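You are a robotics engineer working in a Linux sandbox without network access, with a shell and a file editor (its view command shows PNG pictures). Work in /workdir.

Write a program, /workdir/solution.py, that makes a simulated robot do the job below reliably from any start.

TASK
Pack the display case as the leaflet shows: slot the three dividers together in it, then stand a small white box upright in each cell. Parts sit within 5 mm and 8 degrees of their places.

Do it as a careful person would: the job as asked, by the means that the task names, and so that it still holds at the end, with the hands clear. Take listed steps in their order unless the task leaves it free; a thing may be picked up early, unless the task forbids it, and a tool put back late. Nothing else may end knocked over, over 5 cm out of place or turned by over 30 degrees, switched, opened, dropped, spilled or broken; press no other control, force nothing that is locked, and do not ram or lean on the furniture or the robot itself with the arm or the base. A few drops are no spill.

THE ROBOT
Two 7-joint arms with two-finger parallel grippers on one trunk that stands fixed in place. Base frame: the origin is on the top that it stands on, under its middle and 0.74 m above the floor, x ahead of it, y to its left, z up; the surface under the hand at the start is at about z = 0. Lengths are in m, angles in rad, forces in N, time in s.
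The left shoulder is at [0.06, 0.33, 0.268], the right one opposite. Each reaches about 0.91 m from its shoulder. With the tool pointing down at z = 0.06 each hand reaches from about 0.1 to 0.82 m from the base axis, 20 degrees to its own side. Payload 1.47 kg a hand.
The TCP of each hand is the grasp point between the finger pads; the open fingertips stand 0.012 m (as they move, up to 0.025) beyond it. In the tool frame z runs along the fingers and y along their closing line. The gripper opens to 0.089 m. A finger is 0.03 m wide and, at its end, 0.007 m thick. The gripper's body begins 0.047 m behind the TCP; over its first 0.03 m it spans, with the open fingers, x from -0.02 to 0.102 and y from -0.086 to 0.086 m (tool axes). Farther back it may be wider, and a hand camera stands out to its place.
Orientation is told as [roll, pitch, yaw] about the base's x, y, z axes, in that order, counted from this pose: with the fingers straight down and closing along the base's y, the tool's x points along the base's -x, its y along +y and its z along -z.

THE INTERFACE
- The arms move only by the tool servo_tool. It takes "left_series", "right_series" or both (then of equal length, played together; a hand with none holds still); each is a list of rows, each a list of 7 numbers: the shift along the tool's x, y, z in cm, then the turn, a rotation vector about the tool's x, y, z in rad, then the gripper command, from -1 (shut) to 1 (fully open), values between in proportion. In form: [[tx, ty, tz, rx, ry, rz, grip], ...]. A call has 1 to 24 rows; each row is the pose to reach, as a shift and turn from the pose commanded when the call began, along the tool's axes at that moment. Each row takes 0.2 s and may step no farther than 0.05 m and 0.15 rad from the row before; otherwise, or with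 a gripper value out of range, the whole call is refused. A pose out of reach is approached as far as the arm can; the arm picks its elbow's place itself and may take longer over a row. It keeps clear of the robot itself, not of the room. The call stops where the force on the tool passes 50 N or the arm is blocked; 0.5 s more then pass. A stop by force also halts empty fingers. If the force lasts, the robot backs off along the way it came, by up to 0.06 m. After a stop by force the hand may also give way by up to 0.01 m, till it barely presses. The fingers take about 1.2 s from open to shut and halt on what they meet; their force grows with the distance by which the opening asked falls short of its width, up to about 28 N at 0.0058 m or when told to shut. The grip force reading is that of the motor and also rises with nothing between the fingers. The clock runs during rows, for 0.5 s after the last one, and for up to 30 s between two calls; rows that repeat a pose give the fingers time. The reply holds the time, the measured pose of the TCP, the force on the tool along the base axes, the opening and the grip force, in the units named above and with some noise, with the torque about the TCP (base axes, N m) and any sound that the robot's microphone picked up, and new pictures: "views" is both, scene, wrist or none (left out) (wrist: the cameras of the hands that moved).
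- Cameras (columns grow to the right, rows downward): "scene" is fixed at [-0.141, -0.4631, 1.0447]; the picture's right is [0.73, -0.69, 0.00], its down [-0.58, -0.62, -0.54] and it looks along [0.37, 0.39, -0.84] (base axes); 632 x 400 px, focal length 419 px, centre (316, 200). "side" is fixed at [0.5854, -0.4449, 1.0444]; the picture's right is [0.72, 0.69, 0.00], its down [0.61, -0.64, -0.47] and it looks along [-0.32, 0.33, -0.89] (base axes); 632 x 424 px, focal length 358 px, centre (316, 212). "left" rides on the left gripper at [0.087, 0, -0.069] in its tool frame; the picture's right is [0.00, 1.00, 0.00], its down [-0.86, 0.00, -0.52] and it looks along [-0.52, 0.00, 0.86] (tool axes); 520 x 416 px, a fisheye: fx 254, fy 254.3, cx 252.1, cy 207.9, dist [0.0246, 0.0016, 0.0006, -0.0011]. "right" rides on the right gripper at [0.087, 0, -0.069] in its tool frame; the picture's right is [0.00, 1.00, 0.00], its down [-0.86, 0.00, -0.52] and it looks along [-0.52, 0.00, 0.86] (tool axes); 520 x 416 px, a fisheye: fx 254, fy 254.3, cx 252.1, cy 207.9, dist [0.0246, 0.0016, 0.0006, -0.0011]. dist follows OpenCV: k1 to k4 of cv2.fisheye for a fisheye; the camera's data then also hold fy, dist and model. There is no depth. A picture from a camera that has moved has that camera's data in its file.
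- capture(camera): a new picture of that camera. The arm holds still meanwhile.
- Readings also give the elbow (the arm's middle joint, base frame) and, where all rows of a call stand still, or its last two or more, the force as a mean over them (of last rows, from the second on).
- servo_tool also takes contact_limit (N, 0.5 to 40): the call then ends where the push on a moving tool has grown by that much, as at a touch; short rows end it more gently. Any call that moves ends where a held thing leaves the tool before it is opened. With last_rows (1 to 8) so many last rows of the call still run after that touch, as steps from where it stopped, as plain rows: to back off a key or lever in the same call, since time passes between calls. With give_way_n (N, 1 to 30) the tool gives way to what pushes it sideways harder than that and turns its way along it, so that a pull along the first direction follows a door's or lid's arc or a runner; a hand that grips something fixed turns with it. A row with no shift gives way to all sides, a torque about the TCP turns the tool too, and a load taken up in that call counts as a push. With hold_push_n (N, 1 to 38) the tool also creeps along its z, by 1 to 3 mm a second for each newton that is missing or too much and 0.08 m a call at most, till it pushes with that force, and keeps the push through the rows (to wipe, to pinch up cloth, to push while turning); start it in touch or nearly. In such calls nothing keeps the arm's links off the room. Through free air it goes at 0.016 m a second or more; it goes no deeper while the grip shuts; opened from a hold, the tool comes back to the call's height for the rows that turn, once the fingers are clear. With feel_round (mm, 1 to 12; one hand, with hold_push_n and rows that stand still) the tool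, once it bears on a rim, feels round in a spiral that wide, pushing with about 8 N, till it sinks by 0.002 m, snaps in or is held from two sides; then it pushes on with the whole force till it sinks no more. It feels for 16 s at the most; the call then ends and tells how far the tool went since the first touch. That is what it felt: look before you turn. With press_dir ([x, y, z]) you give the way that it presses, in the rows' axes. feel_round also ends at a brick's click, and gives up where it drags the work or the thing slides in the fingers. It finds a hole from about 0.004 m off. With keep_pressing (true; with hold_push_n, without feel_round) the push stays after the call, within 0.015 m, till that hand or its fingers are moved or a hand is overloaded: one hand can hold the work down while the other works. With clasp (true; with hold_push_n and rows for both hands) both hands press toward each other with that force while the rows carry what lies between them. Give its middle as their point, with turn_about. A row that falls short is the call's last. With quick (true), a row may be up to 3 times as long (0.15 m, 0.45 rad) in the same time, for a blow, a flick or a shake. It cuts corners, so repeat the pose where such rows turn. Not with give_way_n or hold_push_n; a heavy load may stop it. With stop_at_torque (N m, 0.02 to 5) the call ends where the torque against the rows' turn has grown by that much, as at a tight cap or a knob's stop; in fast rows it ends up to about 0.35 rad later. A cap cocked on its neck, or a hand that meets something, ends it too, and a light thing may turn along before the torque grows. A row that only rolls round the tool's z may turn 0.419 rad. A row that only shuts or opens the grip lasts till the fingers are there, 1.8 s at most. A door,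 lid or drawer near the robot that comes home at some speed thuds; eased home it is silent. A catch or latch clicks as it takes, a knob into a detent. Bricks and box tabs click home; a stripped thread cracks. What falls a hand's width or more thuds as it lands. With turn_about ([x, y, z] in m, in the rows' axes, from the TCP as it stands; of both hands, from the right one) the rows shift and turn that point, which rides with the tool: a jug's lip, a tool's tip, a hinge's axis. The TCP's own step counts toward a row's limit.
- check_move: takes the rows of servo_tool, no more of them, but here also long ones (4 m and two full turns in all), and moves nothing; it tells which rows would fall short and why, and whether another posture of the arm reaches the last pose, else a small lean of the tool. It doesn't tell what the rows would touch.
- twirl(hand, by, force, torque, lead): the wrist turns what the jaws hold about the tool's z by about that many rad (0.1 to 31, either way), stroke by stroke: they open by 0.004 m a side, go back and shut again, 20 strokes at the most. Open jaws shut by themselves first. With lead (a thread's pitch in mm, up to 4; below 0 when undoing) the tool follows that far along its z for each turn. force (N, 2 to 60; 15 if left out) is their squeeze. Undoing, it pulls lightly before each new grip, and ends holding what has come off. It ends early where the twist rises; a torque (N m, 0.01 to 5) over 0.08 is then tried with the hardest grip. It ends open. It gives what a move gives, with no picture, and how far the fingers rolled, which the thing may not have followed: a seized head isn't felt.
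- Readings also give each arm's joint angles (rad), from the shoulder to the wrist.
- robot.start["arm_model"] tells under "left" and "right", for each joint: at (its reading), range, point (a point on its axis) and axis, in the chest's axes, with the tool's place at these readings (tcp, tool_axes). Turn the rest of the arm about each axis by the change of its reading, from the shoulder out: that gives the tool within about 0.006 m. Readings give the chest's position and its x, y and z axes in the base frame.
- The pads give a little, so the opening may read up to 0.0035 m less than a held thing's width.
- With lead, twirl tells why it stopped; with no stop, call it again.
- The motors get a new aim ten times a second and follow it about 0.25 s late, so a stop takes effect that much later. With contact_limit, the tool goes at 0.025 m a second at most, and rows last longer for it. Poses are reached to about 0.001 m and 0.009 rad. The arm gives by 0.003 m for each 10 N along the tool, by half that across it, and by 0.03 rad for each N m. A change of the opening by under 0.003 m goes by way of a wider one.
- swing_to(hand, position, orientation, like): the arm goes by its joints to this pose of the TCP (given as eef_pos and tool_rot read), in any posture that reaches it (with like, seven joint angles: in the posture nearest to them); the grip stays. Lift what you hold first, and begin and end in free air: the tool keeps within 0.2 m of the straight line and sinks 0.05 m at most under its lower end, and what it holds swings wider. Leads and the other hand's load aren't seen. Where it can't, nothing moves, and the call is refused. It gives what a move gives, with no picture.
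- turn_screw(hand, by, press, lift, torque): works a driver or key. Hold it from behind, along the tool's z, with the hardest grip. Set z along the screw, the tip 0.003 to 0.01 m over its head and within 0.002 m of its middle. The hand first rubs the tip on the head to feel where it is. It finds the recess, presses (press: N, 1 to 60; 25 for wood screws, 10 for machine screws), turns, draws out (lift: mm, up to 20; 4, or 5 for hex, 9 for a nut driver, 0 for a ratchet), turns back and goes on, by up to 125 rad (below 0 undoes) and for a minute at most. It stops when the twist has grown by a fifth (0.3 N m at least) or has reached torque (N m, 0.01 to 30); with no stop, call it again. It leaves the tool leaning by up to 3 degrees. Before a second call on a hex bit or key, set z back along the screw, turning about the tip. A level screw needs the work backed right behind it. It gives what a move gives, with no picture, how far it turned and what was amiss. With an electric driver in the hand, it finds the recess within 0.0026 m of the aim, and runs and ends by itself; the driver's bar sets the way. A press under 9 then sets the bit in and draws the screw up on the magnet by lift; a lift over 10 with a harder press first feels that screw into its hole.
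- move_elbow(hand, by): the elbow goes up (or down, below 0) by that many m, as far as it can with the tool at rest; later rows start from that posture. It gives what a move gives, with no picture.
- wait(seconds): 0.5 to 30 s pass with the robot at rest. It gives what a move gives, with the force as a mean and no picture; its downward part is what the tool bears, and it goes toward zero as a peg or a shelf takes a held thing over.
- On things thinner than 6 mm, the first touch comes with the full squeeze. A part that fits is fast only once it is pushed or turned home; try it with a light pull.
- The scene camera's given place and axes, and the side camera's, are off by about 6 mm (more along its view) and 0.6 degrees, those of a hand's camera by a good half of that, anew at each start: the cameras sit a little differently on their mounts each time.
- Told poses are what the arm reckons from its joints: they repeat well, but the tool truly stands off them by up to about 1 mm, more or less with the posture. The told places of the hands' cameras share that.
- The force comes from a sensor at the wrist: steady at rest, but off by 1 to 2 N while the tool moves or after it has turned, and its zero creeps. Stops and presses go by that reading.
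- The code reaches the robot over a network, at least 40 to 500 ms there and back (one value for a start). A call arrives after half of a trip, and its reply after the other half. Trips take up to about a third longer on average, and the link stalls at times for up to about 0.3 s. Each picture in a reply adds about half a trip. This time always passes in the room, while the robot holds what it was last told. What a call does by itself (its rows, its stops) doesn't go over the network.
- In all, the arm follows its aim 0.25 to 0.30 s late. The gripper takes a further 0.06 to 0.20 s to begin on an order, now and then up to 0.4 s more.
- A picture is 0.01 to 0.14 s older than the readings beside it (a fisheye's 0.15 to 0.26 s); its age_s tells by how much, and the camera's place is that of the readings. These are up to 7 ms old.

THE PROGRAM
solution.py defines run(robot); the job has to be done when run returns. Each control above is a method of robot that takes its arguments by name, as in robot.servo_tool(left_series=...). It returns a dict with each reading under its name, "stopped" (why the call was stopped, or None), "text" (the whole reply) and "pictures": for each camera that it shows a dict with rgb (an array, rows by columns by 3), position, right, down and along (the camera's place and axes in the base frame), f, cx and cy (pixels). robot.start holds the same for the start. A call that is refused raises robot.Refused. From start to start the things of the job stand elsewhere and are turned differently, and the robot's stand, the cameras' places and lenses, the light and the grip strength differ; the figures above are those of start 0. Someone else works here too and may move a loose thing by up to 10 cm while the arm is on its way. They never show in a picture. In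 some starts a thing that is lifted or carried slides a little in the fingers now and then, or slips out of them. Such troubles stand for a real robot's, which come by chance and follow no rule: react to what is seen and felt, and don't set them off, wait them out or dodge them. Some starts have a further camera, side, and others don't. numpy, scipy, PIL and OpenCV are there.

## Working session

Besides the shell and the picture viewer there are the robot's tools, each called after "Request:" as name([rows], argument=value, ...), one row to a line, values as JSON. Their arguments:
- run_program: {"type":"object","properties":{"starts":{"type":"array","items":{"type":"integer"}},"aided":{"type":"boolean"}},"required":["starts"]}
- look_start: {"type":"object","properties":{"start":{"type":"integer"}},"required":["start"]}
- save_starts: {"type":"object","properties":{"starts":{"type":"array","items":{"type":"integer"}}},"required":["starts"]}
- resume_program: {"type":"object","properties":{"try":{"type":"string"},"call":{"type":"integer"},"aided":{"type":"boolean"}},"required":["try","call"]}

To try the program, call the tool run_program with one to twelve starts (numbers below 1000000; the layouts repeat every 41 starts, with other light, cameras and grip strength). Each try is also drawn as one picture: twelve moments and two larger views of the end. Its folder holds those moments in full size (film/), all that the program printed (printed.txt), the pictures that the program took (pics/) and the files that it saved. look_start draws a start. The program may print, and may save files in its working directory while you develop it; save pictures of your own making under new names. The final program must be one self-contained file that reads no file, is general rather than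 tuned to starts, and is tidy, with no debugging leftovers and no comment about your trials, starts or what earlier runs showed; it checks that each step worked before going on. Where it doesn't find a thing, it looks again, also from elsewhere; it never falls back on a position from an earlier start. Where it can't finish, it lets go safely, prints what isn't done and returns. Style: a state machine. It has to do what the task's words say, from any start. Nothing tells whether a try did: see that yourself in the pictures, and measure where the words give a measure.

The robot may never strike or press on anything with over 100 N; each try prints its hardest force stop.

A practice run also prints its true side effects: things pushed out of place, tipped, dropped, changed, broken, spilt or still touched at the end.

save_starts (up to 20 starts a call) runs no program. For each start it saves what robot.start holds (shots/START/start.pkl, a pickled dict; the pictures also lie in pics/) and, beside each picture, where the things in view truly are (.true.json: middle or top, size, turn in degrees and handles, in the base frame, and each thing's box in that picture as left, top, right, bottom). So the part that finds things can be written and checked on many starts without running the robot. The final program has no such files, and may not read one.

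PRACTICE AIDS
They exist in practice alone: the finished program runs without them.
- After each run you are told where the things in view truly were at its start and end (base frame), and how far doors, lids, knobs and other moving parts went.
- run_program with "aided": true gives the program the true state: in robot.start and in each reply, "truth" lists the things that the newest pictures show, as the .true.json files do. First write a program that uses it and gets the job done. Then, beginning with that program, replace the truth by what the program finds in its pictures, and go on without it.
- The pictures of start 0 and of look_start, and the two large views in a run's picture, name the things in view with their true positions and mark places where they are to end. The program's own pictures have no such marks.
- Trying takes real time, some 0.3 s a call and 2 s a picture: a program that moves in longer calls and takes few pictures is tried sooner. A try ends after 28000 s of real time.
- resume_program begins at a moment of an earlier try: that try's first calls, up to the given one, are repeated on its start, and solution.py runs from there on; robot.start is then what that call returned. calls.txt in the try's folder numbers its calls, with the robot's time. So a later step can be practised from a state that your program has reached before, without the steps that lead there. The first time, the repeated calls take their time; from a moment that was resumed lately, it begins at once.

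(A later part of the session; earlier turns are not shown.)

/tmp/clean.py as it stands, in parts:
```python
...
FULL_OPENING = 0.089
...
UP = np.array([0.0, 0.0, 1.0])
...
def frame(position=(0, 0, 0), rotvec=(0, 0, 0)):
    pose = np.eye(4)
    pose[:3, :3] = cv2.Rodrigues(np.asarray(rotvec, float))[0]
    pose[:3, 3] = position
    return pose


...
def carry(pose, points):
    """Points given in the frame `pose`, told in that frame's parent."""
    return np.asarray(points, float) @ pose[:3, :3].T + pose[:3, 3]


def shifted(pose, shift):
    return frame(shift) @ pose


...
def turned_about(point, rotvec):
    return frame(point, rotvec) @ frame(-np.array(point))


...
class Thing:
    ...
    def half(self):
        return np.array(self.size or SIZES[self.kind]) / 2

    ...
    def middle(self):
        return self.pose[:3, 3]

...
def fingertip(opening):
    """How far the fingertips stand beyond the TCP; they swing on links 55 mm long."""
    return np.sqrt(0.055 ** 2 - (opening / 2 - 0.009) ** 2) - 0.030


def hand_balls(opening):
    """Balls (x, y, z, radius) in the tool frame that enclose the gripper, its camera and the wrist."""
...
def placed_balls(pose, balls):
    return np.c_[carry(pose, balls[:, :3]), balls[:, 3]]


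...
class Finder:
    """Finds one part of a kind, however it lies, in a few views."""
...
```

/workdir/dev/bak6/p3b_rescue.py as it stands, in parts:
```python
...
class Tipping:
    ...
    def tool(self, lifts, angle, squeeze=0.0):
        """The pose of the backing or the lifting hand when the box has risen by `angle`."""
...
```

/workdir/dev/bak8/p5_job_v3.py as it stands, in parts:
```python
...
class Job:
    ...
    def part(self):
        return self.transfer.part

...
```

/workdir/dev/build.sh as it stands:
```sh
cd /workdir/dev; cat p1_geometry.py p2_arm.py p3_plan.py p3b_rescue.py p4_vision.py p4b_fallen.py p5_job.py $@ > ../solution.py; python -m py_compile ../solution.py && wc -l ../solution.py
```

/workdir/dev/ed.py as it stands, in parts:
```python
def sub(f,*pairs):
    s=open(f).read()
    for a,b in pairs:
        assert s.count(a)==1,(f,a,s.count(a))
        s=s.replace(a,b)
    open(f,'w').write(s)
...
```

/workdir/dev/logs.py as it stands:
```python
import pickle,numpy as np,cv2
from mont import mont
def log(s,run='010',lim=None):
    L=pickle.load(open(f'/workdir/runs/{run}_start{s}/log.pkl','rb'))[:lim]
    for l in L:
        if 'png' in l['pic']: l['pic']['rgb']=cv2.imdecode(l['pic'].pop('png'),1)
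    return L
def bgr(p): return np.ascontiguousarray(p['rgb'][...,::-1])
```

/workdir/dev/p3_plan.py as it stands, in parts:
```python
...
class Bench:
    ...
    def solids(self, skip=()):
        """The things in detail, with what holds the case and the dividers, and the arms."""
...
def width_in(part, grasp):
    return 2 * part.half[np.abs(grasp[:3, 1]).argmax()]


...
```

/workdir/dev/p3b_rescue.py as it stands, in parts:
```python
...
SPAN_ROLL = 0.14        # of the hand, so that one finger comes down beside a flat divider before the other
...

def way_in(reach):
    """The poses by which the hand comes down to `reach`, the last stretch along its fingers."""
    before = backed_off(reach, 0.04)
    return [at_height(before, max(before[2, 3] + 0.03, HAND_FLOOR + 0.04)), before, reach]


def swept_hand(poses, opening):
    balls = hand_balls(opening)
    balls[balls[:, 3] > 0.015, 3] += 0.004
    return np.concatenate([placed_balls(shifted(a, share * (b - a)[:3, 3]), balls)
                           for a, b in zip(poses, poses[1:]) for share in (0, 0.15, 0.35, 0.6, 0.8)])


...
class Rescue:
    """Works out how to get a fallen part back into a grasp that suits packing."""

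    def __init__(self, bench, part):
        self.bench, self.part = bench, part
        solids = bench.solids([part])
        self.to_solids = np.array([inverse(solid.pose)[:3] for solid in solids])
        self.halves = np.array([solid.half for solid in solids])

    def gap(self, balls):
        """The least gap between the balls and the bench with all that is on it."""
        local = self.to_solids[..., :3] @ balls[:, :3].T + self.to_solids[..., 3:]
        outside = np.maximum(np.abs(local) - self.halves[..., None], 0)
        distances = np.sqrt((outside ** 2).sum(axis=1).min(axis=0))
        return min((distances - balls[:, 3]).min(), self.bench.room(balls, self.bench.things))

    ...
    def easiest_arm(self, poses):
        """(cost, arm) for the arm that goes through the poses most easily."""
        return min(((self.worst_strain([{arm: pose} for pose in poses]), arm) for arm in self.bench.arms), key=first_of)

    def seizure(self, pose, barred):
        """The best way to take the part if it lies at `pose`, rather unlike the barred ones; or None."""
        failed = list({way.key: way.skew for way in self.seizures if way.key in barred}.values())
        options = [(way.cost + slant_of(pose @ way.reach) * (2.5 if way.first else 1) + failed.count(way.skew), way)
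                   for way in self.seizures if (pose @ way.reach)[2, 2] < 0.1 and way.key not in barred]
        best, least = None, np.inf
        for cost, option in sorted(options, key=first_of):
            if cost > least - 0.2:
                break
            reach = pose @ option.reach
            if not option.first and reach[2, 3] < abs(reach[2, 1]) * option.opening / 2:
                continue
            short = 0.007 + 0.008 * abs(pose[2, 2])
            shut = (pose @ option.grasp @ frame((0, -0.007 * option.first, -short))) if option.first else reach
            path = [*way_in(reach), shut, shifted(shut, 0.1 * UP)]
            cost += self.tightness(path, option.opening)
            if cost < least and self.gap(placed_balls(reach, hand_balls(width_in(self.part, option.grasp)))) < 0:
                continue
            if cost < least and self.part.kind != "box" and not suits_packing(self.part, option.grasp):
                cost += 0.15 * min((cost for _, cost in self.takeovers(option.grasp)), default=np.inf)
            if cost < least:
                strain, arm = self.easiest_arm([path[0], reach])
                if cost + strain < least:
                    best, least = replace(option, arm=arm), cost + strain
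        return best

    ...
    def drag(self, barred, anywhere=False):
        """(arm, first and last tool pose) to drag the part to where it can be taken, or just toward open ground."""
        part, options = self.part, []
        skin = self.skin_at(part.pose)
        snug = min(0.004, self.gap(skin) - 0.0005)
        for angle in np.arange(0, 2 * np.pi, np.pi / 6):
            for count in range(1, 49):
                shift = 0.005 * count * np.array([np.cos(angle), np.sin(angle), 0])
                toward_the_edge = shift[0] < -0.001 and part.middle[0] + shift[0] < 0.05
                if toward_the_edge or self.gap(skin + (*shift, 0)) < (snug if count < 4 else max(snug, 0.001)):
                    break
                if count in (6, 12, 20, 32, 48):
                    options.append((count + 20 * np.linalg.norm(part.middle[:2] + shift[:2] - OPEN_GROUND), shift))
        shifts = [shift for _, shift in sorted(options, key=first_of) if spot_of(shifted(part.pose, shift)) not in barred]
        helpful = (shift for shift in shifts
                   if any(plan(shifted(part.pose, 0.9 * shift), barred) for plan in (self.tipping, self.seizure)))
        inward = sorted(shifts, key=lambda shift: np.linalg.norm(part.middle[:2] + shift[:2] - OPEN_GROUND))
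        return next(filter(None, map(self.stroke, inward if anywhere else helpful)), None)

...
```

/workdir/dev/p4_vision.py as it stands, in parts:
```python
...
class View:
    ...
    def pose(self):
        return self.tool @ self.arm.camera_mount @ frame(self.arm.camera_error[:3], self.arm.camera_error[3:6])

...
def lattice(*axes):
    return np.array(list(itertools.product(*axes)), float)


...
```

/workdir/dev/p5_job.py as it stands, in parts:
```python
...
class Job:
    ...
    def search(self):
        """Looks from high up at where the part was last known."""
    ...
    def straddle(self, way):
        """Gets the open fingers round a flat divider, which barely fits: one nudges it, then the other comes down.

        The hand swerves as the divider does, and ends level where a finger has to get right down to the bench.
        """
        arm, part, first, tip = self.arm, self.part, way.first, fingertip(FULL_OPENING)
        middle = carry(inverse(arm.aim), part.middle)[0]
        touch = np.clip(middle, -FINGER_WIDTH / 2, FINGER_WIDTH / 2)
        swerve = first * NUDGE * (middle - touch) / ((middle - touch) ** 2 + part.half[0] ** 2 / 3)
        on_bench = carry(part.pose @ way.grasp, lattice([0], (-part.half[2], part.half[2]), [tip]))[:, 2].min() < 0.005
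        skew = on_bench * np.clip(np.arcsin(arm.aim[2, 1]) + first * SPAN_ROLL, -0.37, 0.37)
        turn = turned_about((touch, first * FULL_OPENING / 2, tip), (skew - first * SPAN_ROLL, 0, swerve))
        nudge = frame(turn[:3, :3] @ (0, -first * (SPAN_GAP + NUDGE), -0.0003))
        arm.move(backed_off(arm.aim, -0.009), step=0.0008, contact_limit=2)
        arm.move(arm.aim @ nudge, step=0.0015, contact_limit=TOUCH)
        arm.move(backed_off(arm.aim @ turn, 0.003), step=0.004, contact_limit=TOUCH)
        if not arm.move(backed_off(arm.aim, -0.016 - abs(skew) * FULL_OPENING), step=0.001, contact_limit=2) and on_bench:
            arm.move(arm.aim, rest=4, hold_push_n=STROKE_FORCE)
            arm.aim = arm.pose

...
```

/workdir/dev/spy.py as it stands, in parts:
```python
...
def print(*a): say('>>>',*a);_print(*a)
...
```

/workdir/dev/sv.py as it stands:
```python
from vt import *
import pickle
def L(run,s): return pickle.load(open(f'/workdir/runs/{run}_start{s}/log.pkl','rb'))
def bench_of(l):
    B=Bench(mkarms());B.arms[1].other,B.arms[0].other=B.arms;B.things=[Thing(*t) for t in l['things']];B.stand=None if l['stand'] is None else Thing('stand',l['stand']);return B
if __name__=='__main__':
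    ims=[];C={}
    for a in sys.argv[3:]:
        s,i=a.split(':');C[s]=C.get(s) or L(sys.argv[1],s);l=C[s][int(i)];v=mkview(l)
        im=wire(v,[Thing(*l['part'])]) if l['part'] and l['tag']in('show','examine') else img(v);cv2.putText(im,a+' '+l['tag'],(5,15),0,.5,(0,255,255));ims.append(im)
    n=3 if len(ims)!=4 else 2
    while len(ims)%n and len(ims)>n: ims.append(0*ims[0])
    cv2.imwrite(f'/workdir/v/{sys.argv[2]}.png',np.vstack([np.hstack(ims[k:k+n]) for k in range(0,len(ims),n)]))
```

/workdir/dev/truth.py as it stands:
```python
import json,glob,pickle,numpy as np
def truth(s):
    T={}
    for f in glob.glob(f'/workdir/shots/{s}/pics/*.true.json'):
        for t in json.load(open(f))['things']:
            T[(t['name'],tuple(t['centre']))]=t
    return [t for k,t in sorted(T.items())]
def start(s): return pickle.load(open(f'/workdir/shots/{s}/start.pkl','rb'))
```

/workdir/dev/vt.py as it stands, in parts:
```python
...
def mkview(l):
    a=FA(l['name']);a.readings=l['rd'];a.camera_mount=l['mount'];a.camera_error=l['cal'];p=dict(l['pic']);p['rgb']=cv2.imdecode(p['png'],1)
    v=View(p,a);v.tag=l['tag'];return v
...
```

```bash
cd /workdir; grep -n "" runs/045_start124/calls.txt | awk -F: '$1>=345 && $1<=375' | cut -c1-220; ls runs/045_start124/film | head -20; cat dev/exp14.py
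```

```text
345:345 598.0 s swing_to
346:346 599.3 s wait
347:347 599.4 s capture
348:348 608.5 s check_move
349:349 612.7 s servo_tool
350:350 614.1 s wait
351:351 614.1 s capture
352:352 614.3 s check_move
353:353 619.9 s servo_tool
354:354 621.1 s swing_to
355:355 622.4 s wait
356:356 622.5 s capture
357:357 622.6 s check_move
358:358 625.6 s servo_tool
359:359 627.0 s wait
360:360 627.1 s capture
361:361 627.2 s check_move
362:362 629.9 s servo_tool
363:363 631.6 s swing_to
364:364 633.0 s wait
365:365 633.0 s capture
366:366 660.5 s check_move
367:367 665.4 s servo_tool
368:368 667.9 s swing_to
369:369 668.0 s check_move
370:370 668.8 s servo_tool
371:371 674.2 s servo_tool
372:372 679.6 s servo_tool
373:373 680.4 s servo_tool
374:374 681.4 s servo_tool
375:375 682.5 s servo_tool
00_577s.png
01_608s.png
02_661s.png
03_738s.png
04_782s.png
05_825s.png
06_869s.png
07_916s.png
08_964s.png
09_1084s.png
10_1142s.png
11_1181s.png
# straddling a divider that lies flat on the bench
_po=packing_order
def truth_of(J,p,high):
    r=J.robot.r.capture(camera=J.arm.name);c=[t for t in r.get('truth') or [] if t['name']==J.part.kind and t['tilt']>45]
    if not c: r=J.robot.r.capture(camera='scene');c=[t for t in r.get('truth') or [] if t['name']==J.part.kind and t['tilt']>45]
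    return c and c[0]
def strad(J,first,V):
    arm=a=J.arm;_,NUDGE,push,ask=V;tip=fingertip(FULL_OPENING);o=[]
    def h(): o.extend(carry(a.pose,[(0,first*.0445,tip),(0,-first*.0445,tip)])[:,2]*1e3)
    middle = carry(inverse(arm.aim), J.part.middle)[0]
    touch = np.clip(middle, -FINGER_WIDTH / 2, FINGER_WIDTH / 2)
    swerve = NUDGE * (middle - touch) / ((middle - touch) ** 2 + J.part.half[0] ** 2 / 3)
    arm.move(backed_off(arm.aim, -0.009), step=0.0008, contact_limit=2)
    arm.move(at_height(arm.aim @ frame((0,-first*(SPAN_GAP + NUDGE),0)),arm.aim[2,3]+.0003), step=0.0015, contact_limit=TOUCH)
    turn = turned_about((touch, first * FULL_OPENING / 2, tip), (np.arcsin(arm.aim[2,1]), 0, first * swerve))
    o.append(arm.move(backed_off(arm.aim @ turn,.003), step=0.004, contact_limit=TOUCH))
    arm.move(backed_off(arm.aim, -0.016), step=0.001, contact_limit=2);h()
    if push: arm.move(arm.aim,rest=4,hold_push_n=push);h();o.append(arm.reading('force')[2]);arm.aim=arm.pose
    return o
VS=dict(A=(.14,.003,0,.071),B=(.14,.003,9,.071),C=(.14,.003,0,.0855),D=(.14,.003,9,.0855),E=(.14,.0045,9,.071))
def bring(J):
    a,p=J.arm,J.part;rng=np.random.default_rng(int(J.robot.start['pictures']['scene']['rgb'].sum()));CUR['tag']='press'
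    sol=J.bench.solids([p])+[J.bench.case];best=[]
    for P in J.bench.free_places(p)[:400]:
        F=at_height(P,.0015)@frame(rotvec=(np.pi/2,0,0));room=min(t.distance(carry(shifted(F,.02*UP),p.skin())).min() for t in sol)
        if .25<np.linalg.norm(P[:2,3]-a.shoulder[:2])<.5 and P[0,3]<.47: best.append((-min(room,J.bench.all('leaflet')[0].distance(carry(F,p.skin())).min()-.03),P))
    for room,P in sorted(best,key=first_of)[:20]:
        if any(J.travel(a,lifted(p,P@T@frame((0,.02,0),(.6,0,0)))@a.hold.grasp) for T in(np.eye(4),HALF_TURN)): break
    say('room',room);a.move(at_height(a.aim,0),step=.004,contact_limit=3);a.set_opening(.02);a.hold=None;a.move(backed_off(a.aim,.05),step=.005);a.withdraw()
    home=None;n=0
    while time.time()-CUR['t0']<1100:
        n+=1;t=truth_of(J,p,0)
        if not t or abs(t['tilt']-90)>1 or t['centre'][2]>.004: say('not flat',t);break
        T=upright((*t['centre'][:2],.0015),np.radians(t['yaw']))@frame(rotvec=(np.pi/2,0,0));home=T if home is None else home
        if T[:3,0]@home[:3,0]<0: T=T@frame(rotvec=(0,np.pi,0))
        name=list(VS)[n%len(VS)];V=VS[name];off=rng.choice([0,.04,.08 if p.half[0]>.1 else .06]);p.pose=E=shifted(T,(0,0,rng.uniform(0,.002)))@frame(rotvec=(rng.normal(0,.02),0,0))
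        R=Rescue(J.bench,p);opts=[]
        for s,end,first in itertools.product((-1,1),(0,np.pi),(-1,1)):
            tips=frame((s*off,0,0),(-np.pi/2,0,0))@tool_pose((0,0,0),end,0)
            reach=E@backed_off(tips@frame((0,first*.005,0))@turned_about((0,first*.044,0),(first*V[0],0,0)),fingertip(FULL_OPENING)+.004)
            c=R.tightness([*way_in(reach),E@backed_off(tips@frame((0,-first*.007,0)),.016),shifted(reach,.1*UP)],FULL_OPENING)+R.strain({a:reach})+apart(a.aim,reach)[1]+rng.random()
            opts.append((c,first,reach))
        c,first,reach=min(opts,key=first_of)
        if not np.isfinite(c):
            if n>150: break
            continue
        try:
            if apart(a.aim,reach)[1]>1 or n==1:
                a.withdraw()
                if not J.come_down(a,reach,FULL_OPENING): continue
            else:
                a.asked_opening=FULL_OPENING;a.move(at_height(reach,a.aim[2,3]),shifted(reach,.02*UP),step=.03);a.move(reach,step=.005,contact_limit=4);a.settle(reach)
        except Setback: a.withdraw();continue
        o=strad(J,first,V);a.set_opening(V[3]);w=a.opening;low=a.pose
        a.move(shifted(a.aim,.025*UP),step=.005,contact_limit=15)
        a.set_opening(.071)
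        if a.opening>.08: a.move(shifted(a.aim,.06*UP),a.aim,step=.03)
        ok=a.opening>.08
        say('T',name,int(off*1e3),int(ok),*np.round(o,1),round(w*1e3,1),round(a.opening*1e3,1))
        if ok:
            g=inverse(T)@low;g[2,3]=0;a.move(at_height(home@g,.03),step=.01);a.move(at_height(a.aim,0),step=.003,contact_limit=2)
        a.set_opening(FULL_OPENING);a.move(shifted(a.aim,.01*UP),step=.004);a.move(at_height(a.aim,.17))
    raise Done('ok')
Job.bring=bring;CUR['names'][bring]='bring'
_init=Job.__init__
def init(J,r):
    _init(J,r)
    if int(r.start['pictures']['scene']['rgb'].sum())%3: J.places[:2]=J.places[1::-1]
Job.__init__=init
```

```bash
cd /workdir/dev; cat p2_arm.py
```

```text
# ------------------------------------------------------------------------------ the arms

SWING_HEIGHT = 0.37
HAND_FLOOR = 0.19       # the lowest that any part of an empty hand travels


class Setback(Exception):
    """A step did not turn out as planned."""


def fingertip(opening):
    """How far the fingertips stand beyond the TCP; they swing on links 55 mm long."""
    return np.sqrt(0.055 ** 2 - (opening / 2 - 0.009) ** 2) - 0.030


def hand_balls(opening):
    """Balls (x, y, z, radius) in the tool frame that enclose the gripper, its camera and the wrist."""
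    tip = fingertip(opening)
    balls = [(0.087, 0, -0.069, 0.022), (0.055, 0, -0.105, 0.02), (-0.05, 0, -0.11, 0.03),
             (0, 0, -0.09, 0.045), (0, 0, -0.135, 0.05), (0, 0, -0.19, 0.048), (0, 0, -0.25, 0.055)]
    for side in (-1, 1):
        pad = opening / 2 + 0.004
        balls += [(x, side * pad, tip - z, 0.004) for x in (-0.011, 0, 0.011) for z in (0.004, 0.018, 0.032)]
        balls += [(0, side * (pad + 0.011), tip - 0.052, 0.015), (0, side * (pad + 0.018), tip - 0.072, 0.02)]
    return np.array(balls)


def placed_balls(pose, balls):
    return np.c_[carry(pose, balls[:, :3]), balls[:, 3]]


class Arm:
    """One arm: its readings, its kinematics and its moves in base-frame poses."""

    def __init__(self, robot, name, readings):
        self.robot, self.name, self.readings = robot, name, readings
        model = robot.start["arm_model"][name]
        chest = np.array(robot.start["chest position"])
        self.rest = np.array(model["at"])
        self.limits = np.array(model["range"])
        self.points = np.array(model["point"]) + chest
        self.axes = unit(np.array(model["axis"]))
        self.rest_tool = frame(model["tcp"] + chest)
        self.rest_tool[:3, :3] = np.transpose(model["tool_axes"])
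        self.shoulder = self.points[0]
        self.side = np.sign(self.shoulder[1])
        self.other = self.hold = None
        self.aim = self.pose
        self.asked_opening = FULL_OPENING
        self.camera_mount = inverse(self.pose) @ camera_pose(robot.start["pictures"][name])
        self.camera_error = np.zeros(7)     # shift, turn and relative error of the focal length
        self.parking = self.outward(2.15, 0.45, 0.42)
        self.aside = self.outward(0.4, 0.33, 0.43)  # on the way there, clear of the other hand
        self.parked_balls = self.link_balls(self.elbow_up(self.parking))

    def reading(self, what):
        return np.array(self.readings[f"{self.name}_{what}"])

    @property
    def pose(self):
        turn = Rotation.from_euler("xyz", self.reading("tool_rot")).as_rotvec()
        return frame(self.reading("eef_pos"), turn) @ HALF_TURN @ FINGERS_DOWN

    @property
    def joints(self):
        return self.reading("joint angles")

    @property
    def opening(self):
        return float(self.reading("width"))

    @property
    def parked(self):
        return apart(self.pose, self.parking)[0] < 0.02

    @property
    def holds(self):
        return bool(self.hold) and self.grips(self.hold.width)

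    def grips(self, width):
        return 0.85 * width - 0.0015 < self.opening < 1.22 * width + 0.001

    # kinematics

    def links(self, joints):
        """How each link is displaced from its place in the arm model."""
        pose, result = np.eye(4), []
        for point, axis, angle in zip(self.points, self.axes, joints - self.rest):
            turn = frame(rotvec=axis * angle)
            turn[:3, 3] = point - turn[:3, :3] @ point
            pose = pose @ turn
            result.append(pose)
        return np.array(result)

    def skeleton(self, joints):
        """The joints' points and axes, and the tool's pose."""
        links = self.links(joints)
        points = np.einsum("nij,nj->ni", links[:, :3, :3], self.points) + links[:, :3, 3]
        axes = np.einsum("nij,nj->ni", links[:, :3, :3], self.axes)
        return points, axes, links[-1] @ self.rest_tool

    def solve(self, pose, joints):
        """Joint angles near `joints` that put the tool at `pose`, or None."""
        for _ in range(60):
            points, axes, tool = self.skeleton(joints)
            error = np.r_[pose[:3, 3] - tool[:3, 3], 0.3 * rotvec_of(pose @ inverse(tool))]
            if np.linalg.norm(error) < 1e-3:
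                return joints
            jacobian = np.r_[np.cross(axes, tool[:3, 3] - points).T, 0.3 * axes.T]
            for _ in range(2):
                step = jacobian.T @ np.linalg.solve(jacobian @ jacobian.T + 1e-4 * np.eye(6), error)
                at_limit = np.where(step > 0, joints >= self.limits[:, 1], joints <= self.limits[:, 0])
                jacobian = jacobian * ~at_limit
            joints = np.clip(joints + step / max(1.0, np.abs(step).max() / 0.25), *self.limits.T)
        return None

    def azimuth(self, position):
        return np.arctan2(position[1] - self.shoulder[1], position[0] - self.shoulder[0])

    def outward(self, angle, radius, z, lean=0.0):
        """The pose at `radius` from the arm's column, by `angle` to its own side, with the camera outside."""
        heading = self.side * angle
        return tool_pose((*(self.shoulder[:2] + radius * np.array([np.cos(heading), np.sin(heading)])), z), heading, lean)

    def gate_to(self, pose):
        """The pose near `pose` at which a swing from or to the parking place ends."""
        gate = self.outward(np.clip(self.side * self.azimuth(pose[:3, 3]), -1.0, 2.1), 0.33, SWING_HEIGHT + 0.02)
        return gate @ frame(rotvec=(0, 0, -np.clip(self.span_and_roll(pose)[1], -1.5, 1.5)))

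    def span_and_roll(self, pose):
        """With the elbow up: the distance from shoulder to wrist, and the camera's turn from outward."""
        reach = pose[:3, 3] - WRIST_LENGTH * pose[:3, 2] - self.shoulder
        x, y, z = reach @ pose[:3, :3]
        return np.hypot(np.hypot(x, y) - WRIST_OFFSET, z), np.arctan2(y, x)

    def strain(self, pose):
        """0 for an easy pose, growing toward the limits of the arm, infinite beyond them."""
        span, roll = self.span_and_roll(pose)
        shares = np.array([(span - 0.57) / 0.068, (0.19 - span) / 0.062, (abs(roll) - 2.0) / 0.8])
        return np.inf if shares.max() > 1 else np.sum(np.maximum(shares, 0) ** 2)

    def elbow_up(self, pose):
        """The joint angles for `pose` with the elbow high."""
        _, roll = self.span_and_roll(pose)
        azimuth = self.azimuth(pose[:3, 3] - WRIST_LENGTH * pose[:3, 2])
        return self.solve(pose, np.array([-self.side * azimuth, -0.2, 0, 2.1, 0, 1.24, self.side * roll]))

    def link_balls(self, joints):
        """Balls that enclose the column, the upper arm and the forearm; the first three never move."""
        points, axes, _ = self.skeleton(joints)
        axes = -self.side * axes
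        shoulder, upper, elbow, wrist = points[1], points[2], points[3], points[5]
        along = unit(upper - shoulder)
        back = axes[4] * np.sign(axes[4] @ (elbow - wrist))
        balls = [(*shoulder[:2], z, 0.05) for z in (0.05, 0.11, 0.17)]
        balls += [(*(shoulder + along * s), 0.055) for s in (0, 0.13, 0.2)]
        balls += [(*(shoulder + along * s + axes[1] * 0.075), 0.055) for s in (0, 0.06, 0.12)]
        balls += [(*elbow, 0.06), (*(elbow - axes[3] * 0.07), 0.055)]
        balls += [(*(wrist + back * 0.27 - axes[3] * 0.04), 0.055)]
        balls += [(*(wrist + back * s), 0.05) for s in (0, 0.13, 0.2)]
        balls += [(*(wrist + back * s - axes[5] * 0.05), 0.045) for s in (0, 0.07)]
        return np.array(balls)

    def balls(self):
        return np.r_[self.link_balls(self.joints), placed_balls(self.pose, hand_balls(self.opening))]

    # moves

    def rows(self, poses):
        grip = 2 * self.asked_opening / FULL_OPENING - 1
        rows, turn = [], np.zeros(3)
        for pose in poses:
            step = inverse(self.aim) @ pose
            short = rotvec_of(step)
            turn = min(short, short - 2 * np.pi * unit(short), key=lambda option: np.linalg.norm(option - turn))
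            rows.append(np.r_[100 * step[:3, 3], turn, grip].tolist())
        return {f"{self.name}_series": rows}

    def note(self, reply, aim):
        """Takes in a reply; tells whether the tool got to `aim`."""
        self.readings.update(reply)
        distance, angle = apart(aim, self.pose)
        arrived = not reply["stopped"] and distance < 0.005 and angle < 0.04
        self.aim = between(self.pose, aim, 0.7) if arrived else self.pose
        return arrived

    def move(self, *poses, step=0.04, rest=0, **options):
        """Goes through `poses` in straight lines; tells whether the tool got to the last one."""
        path, previous = [], self.aim
        for pose in poses:
            distance, angle = apart(previous, pose)
            count = max(1, int(np.ceil(max(distance / step, angle / min(0.13, 5 * step)))))
            path += [between(previous, pose, (k + 1) / count) for k in range(count)]
            previous = pose
        path += [previous] * rest
        for first in range(0, len(path), 24):
            part = path[first:first + 24]
            if not self.note(self.robot.servo_tool(**self.rows(part), **options), part[-1]):
                return False
        return True

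    def settle(self, pose):
        """Trims away what the tool still lacks of `pose`."""
        for _ in range(3):
            distance, angle = apart(self.pose, pose)
            if distance < 0.0005 and angle < 0.004:
                return
            self.aim = self.pose
            self.move(pose, step=0.01, rest=1)

    def can_follow(self, poses):
        if len(poses) > 24:
            poses = poses[:2] + [poses[round(k)] for k in np.linspace(2, len(poses) - 2, 21)] + poses[-1:]
        return "fall short" not in self.robot.check_move(**self.rows(poses))["text"]

    def may_swing(self, pose):
        """Whether the pose is high and near enough for a swing, whose way is not known exactly."""
        near = np.linalg.norm(pose[:2, 3] - self.shoulder[:2]) < 0.46
        aside = self.side * pose[1, 3] > 0.42
        return pose[2, 3] > SWING_HEIGHT and near and slant_of(pose) < 0.8 and (aside or self.other.parked)

    def swing(self, pose):
        """Goes to `pose` by the joints, ending with the elbow up."""
        angles = Rotation.from_matrix((pose @ FINGERS_DOWN @ HALF_TURN)[:3, :3]).as_euler("xyz")
        joints = self.elbow_up(pose)
        if joints is None:
            return False
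        try:
            reply = self.robot.swing_to(hand=self.name, position=pose[:3, 3].tolist(),
                                        orientation=angles.tolist(), like=joints.tolist())
        except self.robot.Refused:
            return False
        return self.note(reply, pose)

    def set_opening(self, opening):
        self.asked_opening = float(np.clip(opening, 0, FULL_OPENING))
        self.move(self.aim)

    def withdraw(self):
        """Goes back along the fingers and then up, till the hand is clear of what stands on the bench."""
        balls = placed_balls(self.aim, hand_balls(self.opening))
        clear = self.aim[2, 3] + HAND_FLOOR - (balls[:, 2] - balls[:, 3]).min()
        if self.aim[2, 3] < clear - 0.01:
            self.move(backed_off(self.aim, 0.03), step=0.01)
            self.move(at_height(self.aim, max(clear, self.aim[2, 3])), step=0.025)

    def come_to_rest(self):
        self.readings.update(self.robot.wait(seconds=0.8))

    def look(self):
        self.come_to_rest()
        return View(self.robot.capture(camera=self.name)["pictures"][self.name], self)
```

```bash
cd /workdir/dev; python - <<'E'
from ed import *
sub('p3b_rescue.py',("""            short = 0.007 + 0.008 * abs(pose[2, 2])
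            shut = (pose @ option.grasp @ frame((0, -0.007 * option.first, -short))) if option.first else reach
""","""            shut = end_of_span(pose @ option.grasp, option.first) if option.first else reach
"""),
('''def way_in(reach):''','''def open_tips_height(tool):
    return carry(tool, lattice([0], (-FULL_OPENING / 2, FULL_OPENING / 2), [fingertip(FULL_OPENING)]))[:, 2].min()


def needs_the_bench(tool):
    """Whether a finger has to get right down to the bench to span a divider in this pose."""
    return open_tips_height(tool) < 0.005


def levelling(tool):
    """The roll by which the hand then has to leave that pose, for its pads to get down as far as its fingertips."""
    return needs_the_bench(tool) * np.clip(np.arcsin(tool[2, 1]), -0.37, 0.37)


def end_of_span(tool, first):
    """The last pose on the way to spanning a divider in which the hand must not touch anything yet."""
    level = tool @ turned_about((0, first * FULL_OPENING / 2, fingertip(FULL_OPENING)), (levelling(tool), 0, 0))
    return shifted(level, (open_tips_height(tool) - open_tips_height(level)) * UP) @ frame((0, -0.007 * first, -0.007))


def way_in(reach):'''),
("""    def __init__(self, bench, part):
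        self.bench, self.part = bench, part
""","""    def __init__(self, bench, part, margin=0.0):
        self.bench, self.part = bench, part
"""),
("""np.array([solid.half for solid in solids])
""","""np.array([solid.half for solid in solids]) + (margin, margin, 0)
"""),
("""        helpful = (shift for shift in shifts
                   if any(plan(shifted(part.pose, 0.9 * shift), barred) for plan in (self.tipping, self.seizure)))
""","""        helpful = (shift for plans in (Rescue(self.bench, part, margin=0.008), self) for shift in shifts
                   if any(plan(shifted(part.pose, 0.9 * shift), barred) for plan in (plans.tipping, plans.seizure)))
"""))
sub('p5_job.py',("""        on_bench = carry(part.pose @ way.grasp, lattice([0], (-part.half[2], part.half[2]), [tip]))[:, 2].min() < 0.005
        skew = on_bench * np.clip(np.arcsin(arm.aim[2, 1]) + first * SPAN_ROLL, -0.37, 0.37)
""","""        on_bench, skew = needs_the_bench(part.pose @ way.grasp), levelling(part.pose @ way.grasp)
"""))
E
sh build.sh spy.py res.py; cat vt.py | head -30; cat > t_y2.py <<'E'
from sv import *
import time
for run,s,idx in [('045','124',(7,14,18,22,26))]:
  Lg=L(run,s)
  for i in idx:
    l=Lg[i];B=bench_of(l);part=Thing(l['part'][0],l['part'][1],astray=True);B.things.append(part)
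    views=[mkview(x) for x in Lg[i-3:i+1]]
    part.pose,r=Finder(part.kind,views,B.solids([part]),B.case).search()
    R=Rescue(B,part);t=time.time();w=R.seizure(part.pose,())
    print(i,(part.middle*1e3).round(1),np.degrees(np.arcsin(part.pose[2,:3])).round(1),w and (w.first,w.grasp[0,3],round(w.cost,1),levelling(part.pose@w.grasp)),round(time.time()-t,1))
    if not w:
        t=time.time();d=R.drag(());print('  drag',d and ((d[2]-d[1])[:3,3]*1e3).round(),round(time.time()-t,1))
E
OMP_NUM_THREADS=1 timeout 550 python t_y2.py
```

```text
2658 ../solution.py
import sys,time,os
exec(''.join(open(f'/workdir/dev/{p}.py').read() for p in('p1_geometry','p2_arm','p3_plan','p3b_rescue','p4_vision','p4b_fallen')))
from logs import log,bgr,mont
from truth import truth
np.set_printoptions(precision=2,suppress=True,linewidth=200)
_A={}
class FA(Arm):
    def __init__(s,name,oth=None):
        if not _A: _A.update({a.name:a for a in mkarms()})
        s.__dict__.update(_A[name].__dict__);s.robot=None;s.camera_error=np.zeros(7);s._o=oth;s.other=oth or FA('left' if name=='right' else 'right',s)
    def reading(s,w): return np.array((s._o or s).readings[f"{s.name}_{w}"])
def things_of(T):
    out=[]
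    for t in T:
        k={'display case':'case','small white box':'box'}.get(t['name'],t['name'])
        if k not in SIZES: continue
        c=list(t['centre'])
        if k=='box' and abs(c[2]-.058)<.0011: c[2]=.0575
        P=upright(c,np.radians(t['yaw']))
        if k=='leaflet': P=P@frame((0,-0.023,0),(-LEAFLET_LEAN,0,0))
        out.append(Thing(k,P)); out[-1].tilt=t['tilt']
    return out
def views(s,run='010'):
    A={h:FA(h) for h in('left','right')};V=[]
    for l in log(s,run):
        if l['name'] not in A: continue
        a=A[l['name']];a.readings=l['rd'];a.camera_mount=l.get('mount',inverse(a.pose)@camera_pose(l['pic']));v=View(l['pic'],a);v.tag=l['tag'];v.truth=things_of(l['truth'] or []);v.rd=l['rd'];v.opening=a.opening;V.append(v)
    return A,V
def img(v): return np.ascontiguousarray((v.rgb[...,::-1]-4).astype(np.uint8))
def draw(v,things,im=None,col=(0,255,0),k=1):
7 [418.  337.2  17.6] [ -0.1  69.7 -20.3] None 1.1
  drag None 22.9
14 [424.2 336.8   2. ] [-0.2 89.4  0.6] None 0.3
  drag None 2.7
18 [424.7 309.    1.7] [ -0.1 -89.7   0.2] None 0.3
  drag None 1.2
22 [453.5 351.6   1.9] [ 0.1 89.6  0.4] None 0.3
  drag None 2.8
26 [441.8 375.4   2.1] [ -0.2 -89.    0.9] None 0.4
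  drag None 2.6
```

```bash
cd /workdir/dev; cat > t_y1.py <<'E'
from sv import *
Lg=L('045','124');i=int(sys.argv[1]);l=Lg[i]
B=bench_of(l);part=Thing(l['part'][0],l['part'][1],astray=True)
print([(t.kind,t.middle.round(3),t.astray) for t in B.things if 'div' in t.kind])
B.things.append(part)
views=[mkview(x) for x in Lg[i-3:i+1]]
part.pose,r=Finder(part.kind,views,B.solids([part]),B.case).search()
R=Rescue(B,part)
pose=part.pose
rows=[]
for o in R.seizures:
    if not o.first or (pose@o.reach)[2,2]>=.1: continue
    reach=pose@o.reach
    shut=end_of_span(pose@o.grasp,o.first)
    path=[*way_in(reach),shut,shifted(shut,.1*UP)]
    g=R.gap(swept_hand(path,o.opening));g0=R.gap(placed_balls(reach,hand_balls(o.opening)));g1=R.gap(placed_balls(shut,hand_balls(o.opening)))
    g2=R.gap(placed_balls(reach,hand_balls(width_in(part,o.grasp))))
    rows.append((o.cost,o.first,o.grasp[0,3],g*1e3,g0*1e3,g1*1e3,g2*1e3,R.easiest_arm([path[0],reach])[0] if g>-0.002 else -1,levelling(pose@o.grasp)))
for r in sorted(rows,key=lambda r:-r[3])[:8]: print(np.round(r,2))
E
OMP_NUM_THREADS=1 python t_y1.py 26; grep -n "def mkarms" -A12 vt.py
```

```text
[('long divider', array([0.37, 0.56, 0.05]), False), ('short divider', array([0.28, 0.25, 0.05]), False)]
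[ 3.8  -1.   -0.06  1.05  5.9   5.6   6.17  0.   -0.02]
[ 3.8   1.   -0.06  1.05  5.9   5.6   6.17  0.    0.02]
[ 3.4  -1.   -0.04  0.97  5.31  5.02  5.62  0.   -0.02]
[ 3.4   1.   -0.04  0.97  5.31  5.02  5.62  0.    0.02]
[ 4.2  -1.   -0.08 -0.24  6.6   1.38  6.24  0.   -0.02]
[ 4.2   1.   -0.08 -0.24  6.6   1.38  6.24  0.    0.02]
[ 3.4   1.   -0.04 -0.62  4.65  5.52  4.32  0.   -0.02]
[ 3.4  -1.   -0.04 -0.62  4.65  5.52  4.32  0.    0.02]
67:def mkarms():
68-    rd=dict(FR.start);return [Arm(FR,n,rd) for n in('right','left')]
69-def mkbench(o,fitted=()):
70-    B=Bench(mkarms());B.things=[Thing(*t) for t in o['L'][0]['things']]
71-    for t in B.things:
72-        for f in fitted:
73-            if t.packed and t.kind==f.kind and np.linalg.norm(t.middle-f.middle)<.03: t.pose=f.pose
74-    B.stand=standing('stand',(*o['stand']['centre'][:2],np.radians(o['stand']['yaw'])));return B
75-def wire(v,things,im=None,col=(0,255,0)):
76-    im=img(v) if im is None else im
77-    for t in things:
78-        C=lattice(*[(-h,h) for h in t.half])
79-        for a,b in itertools.combinations(C,2):
```

```bash
cd /workdir/dev; mkdir -p bak10; cp p[1-5]*.py bak10/; sh build.sh; grep -n "open(\|pickle\|truth\|imwrite" ../solution.py
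```

```text
2549 ../solution.py
```

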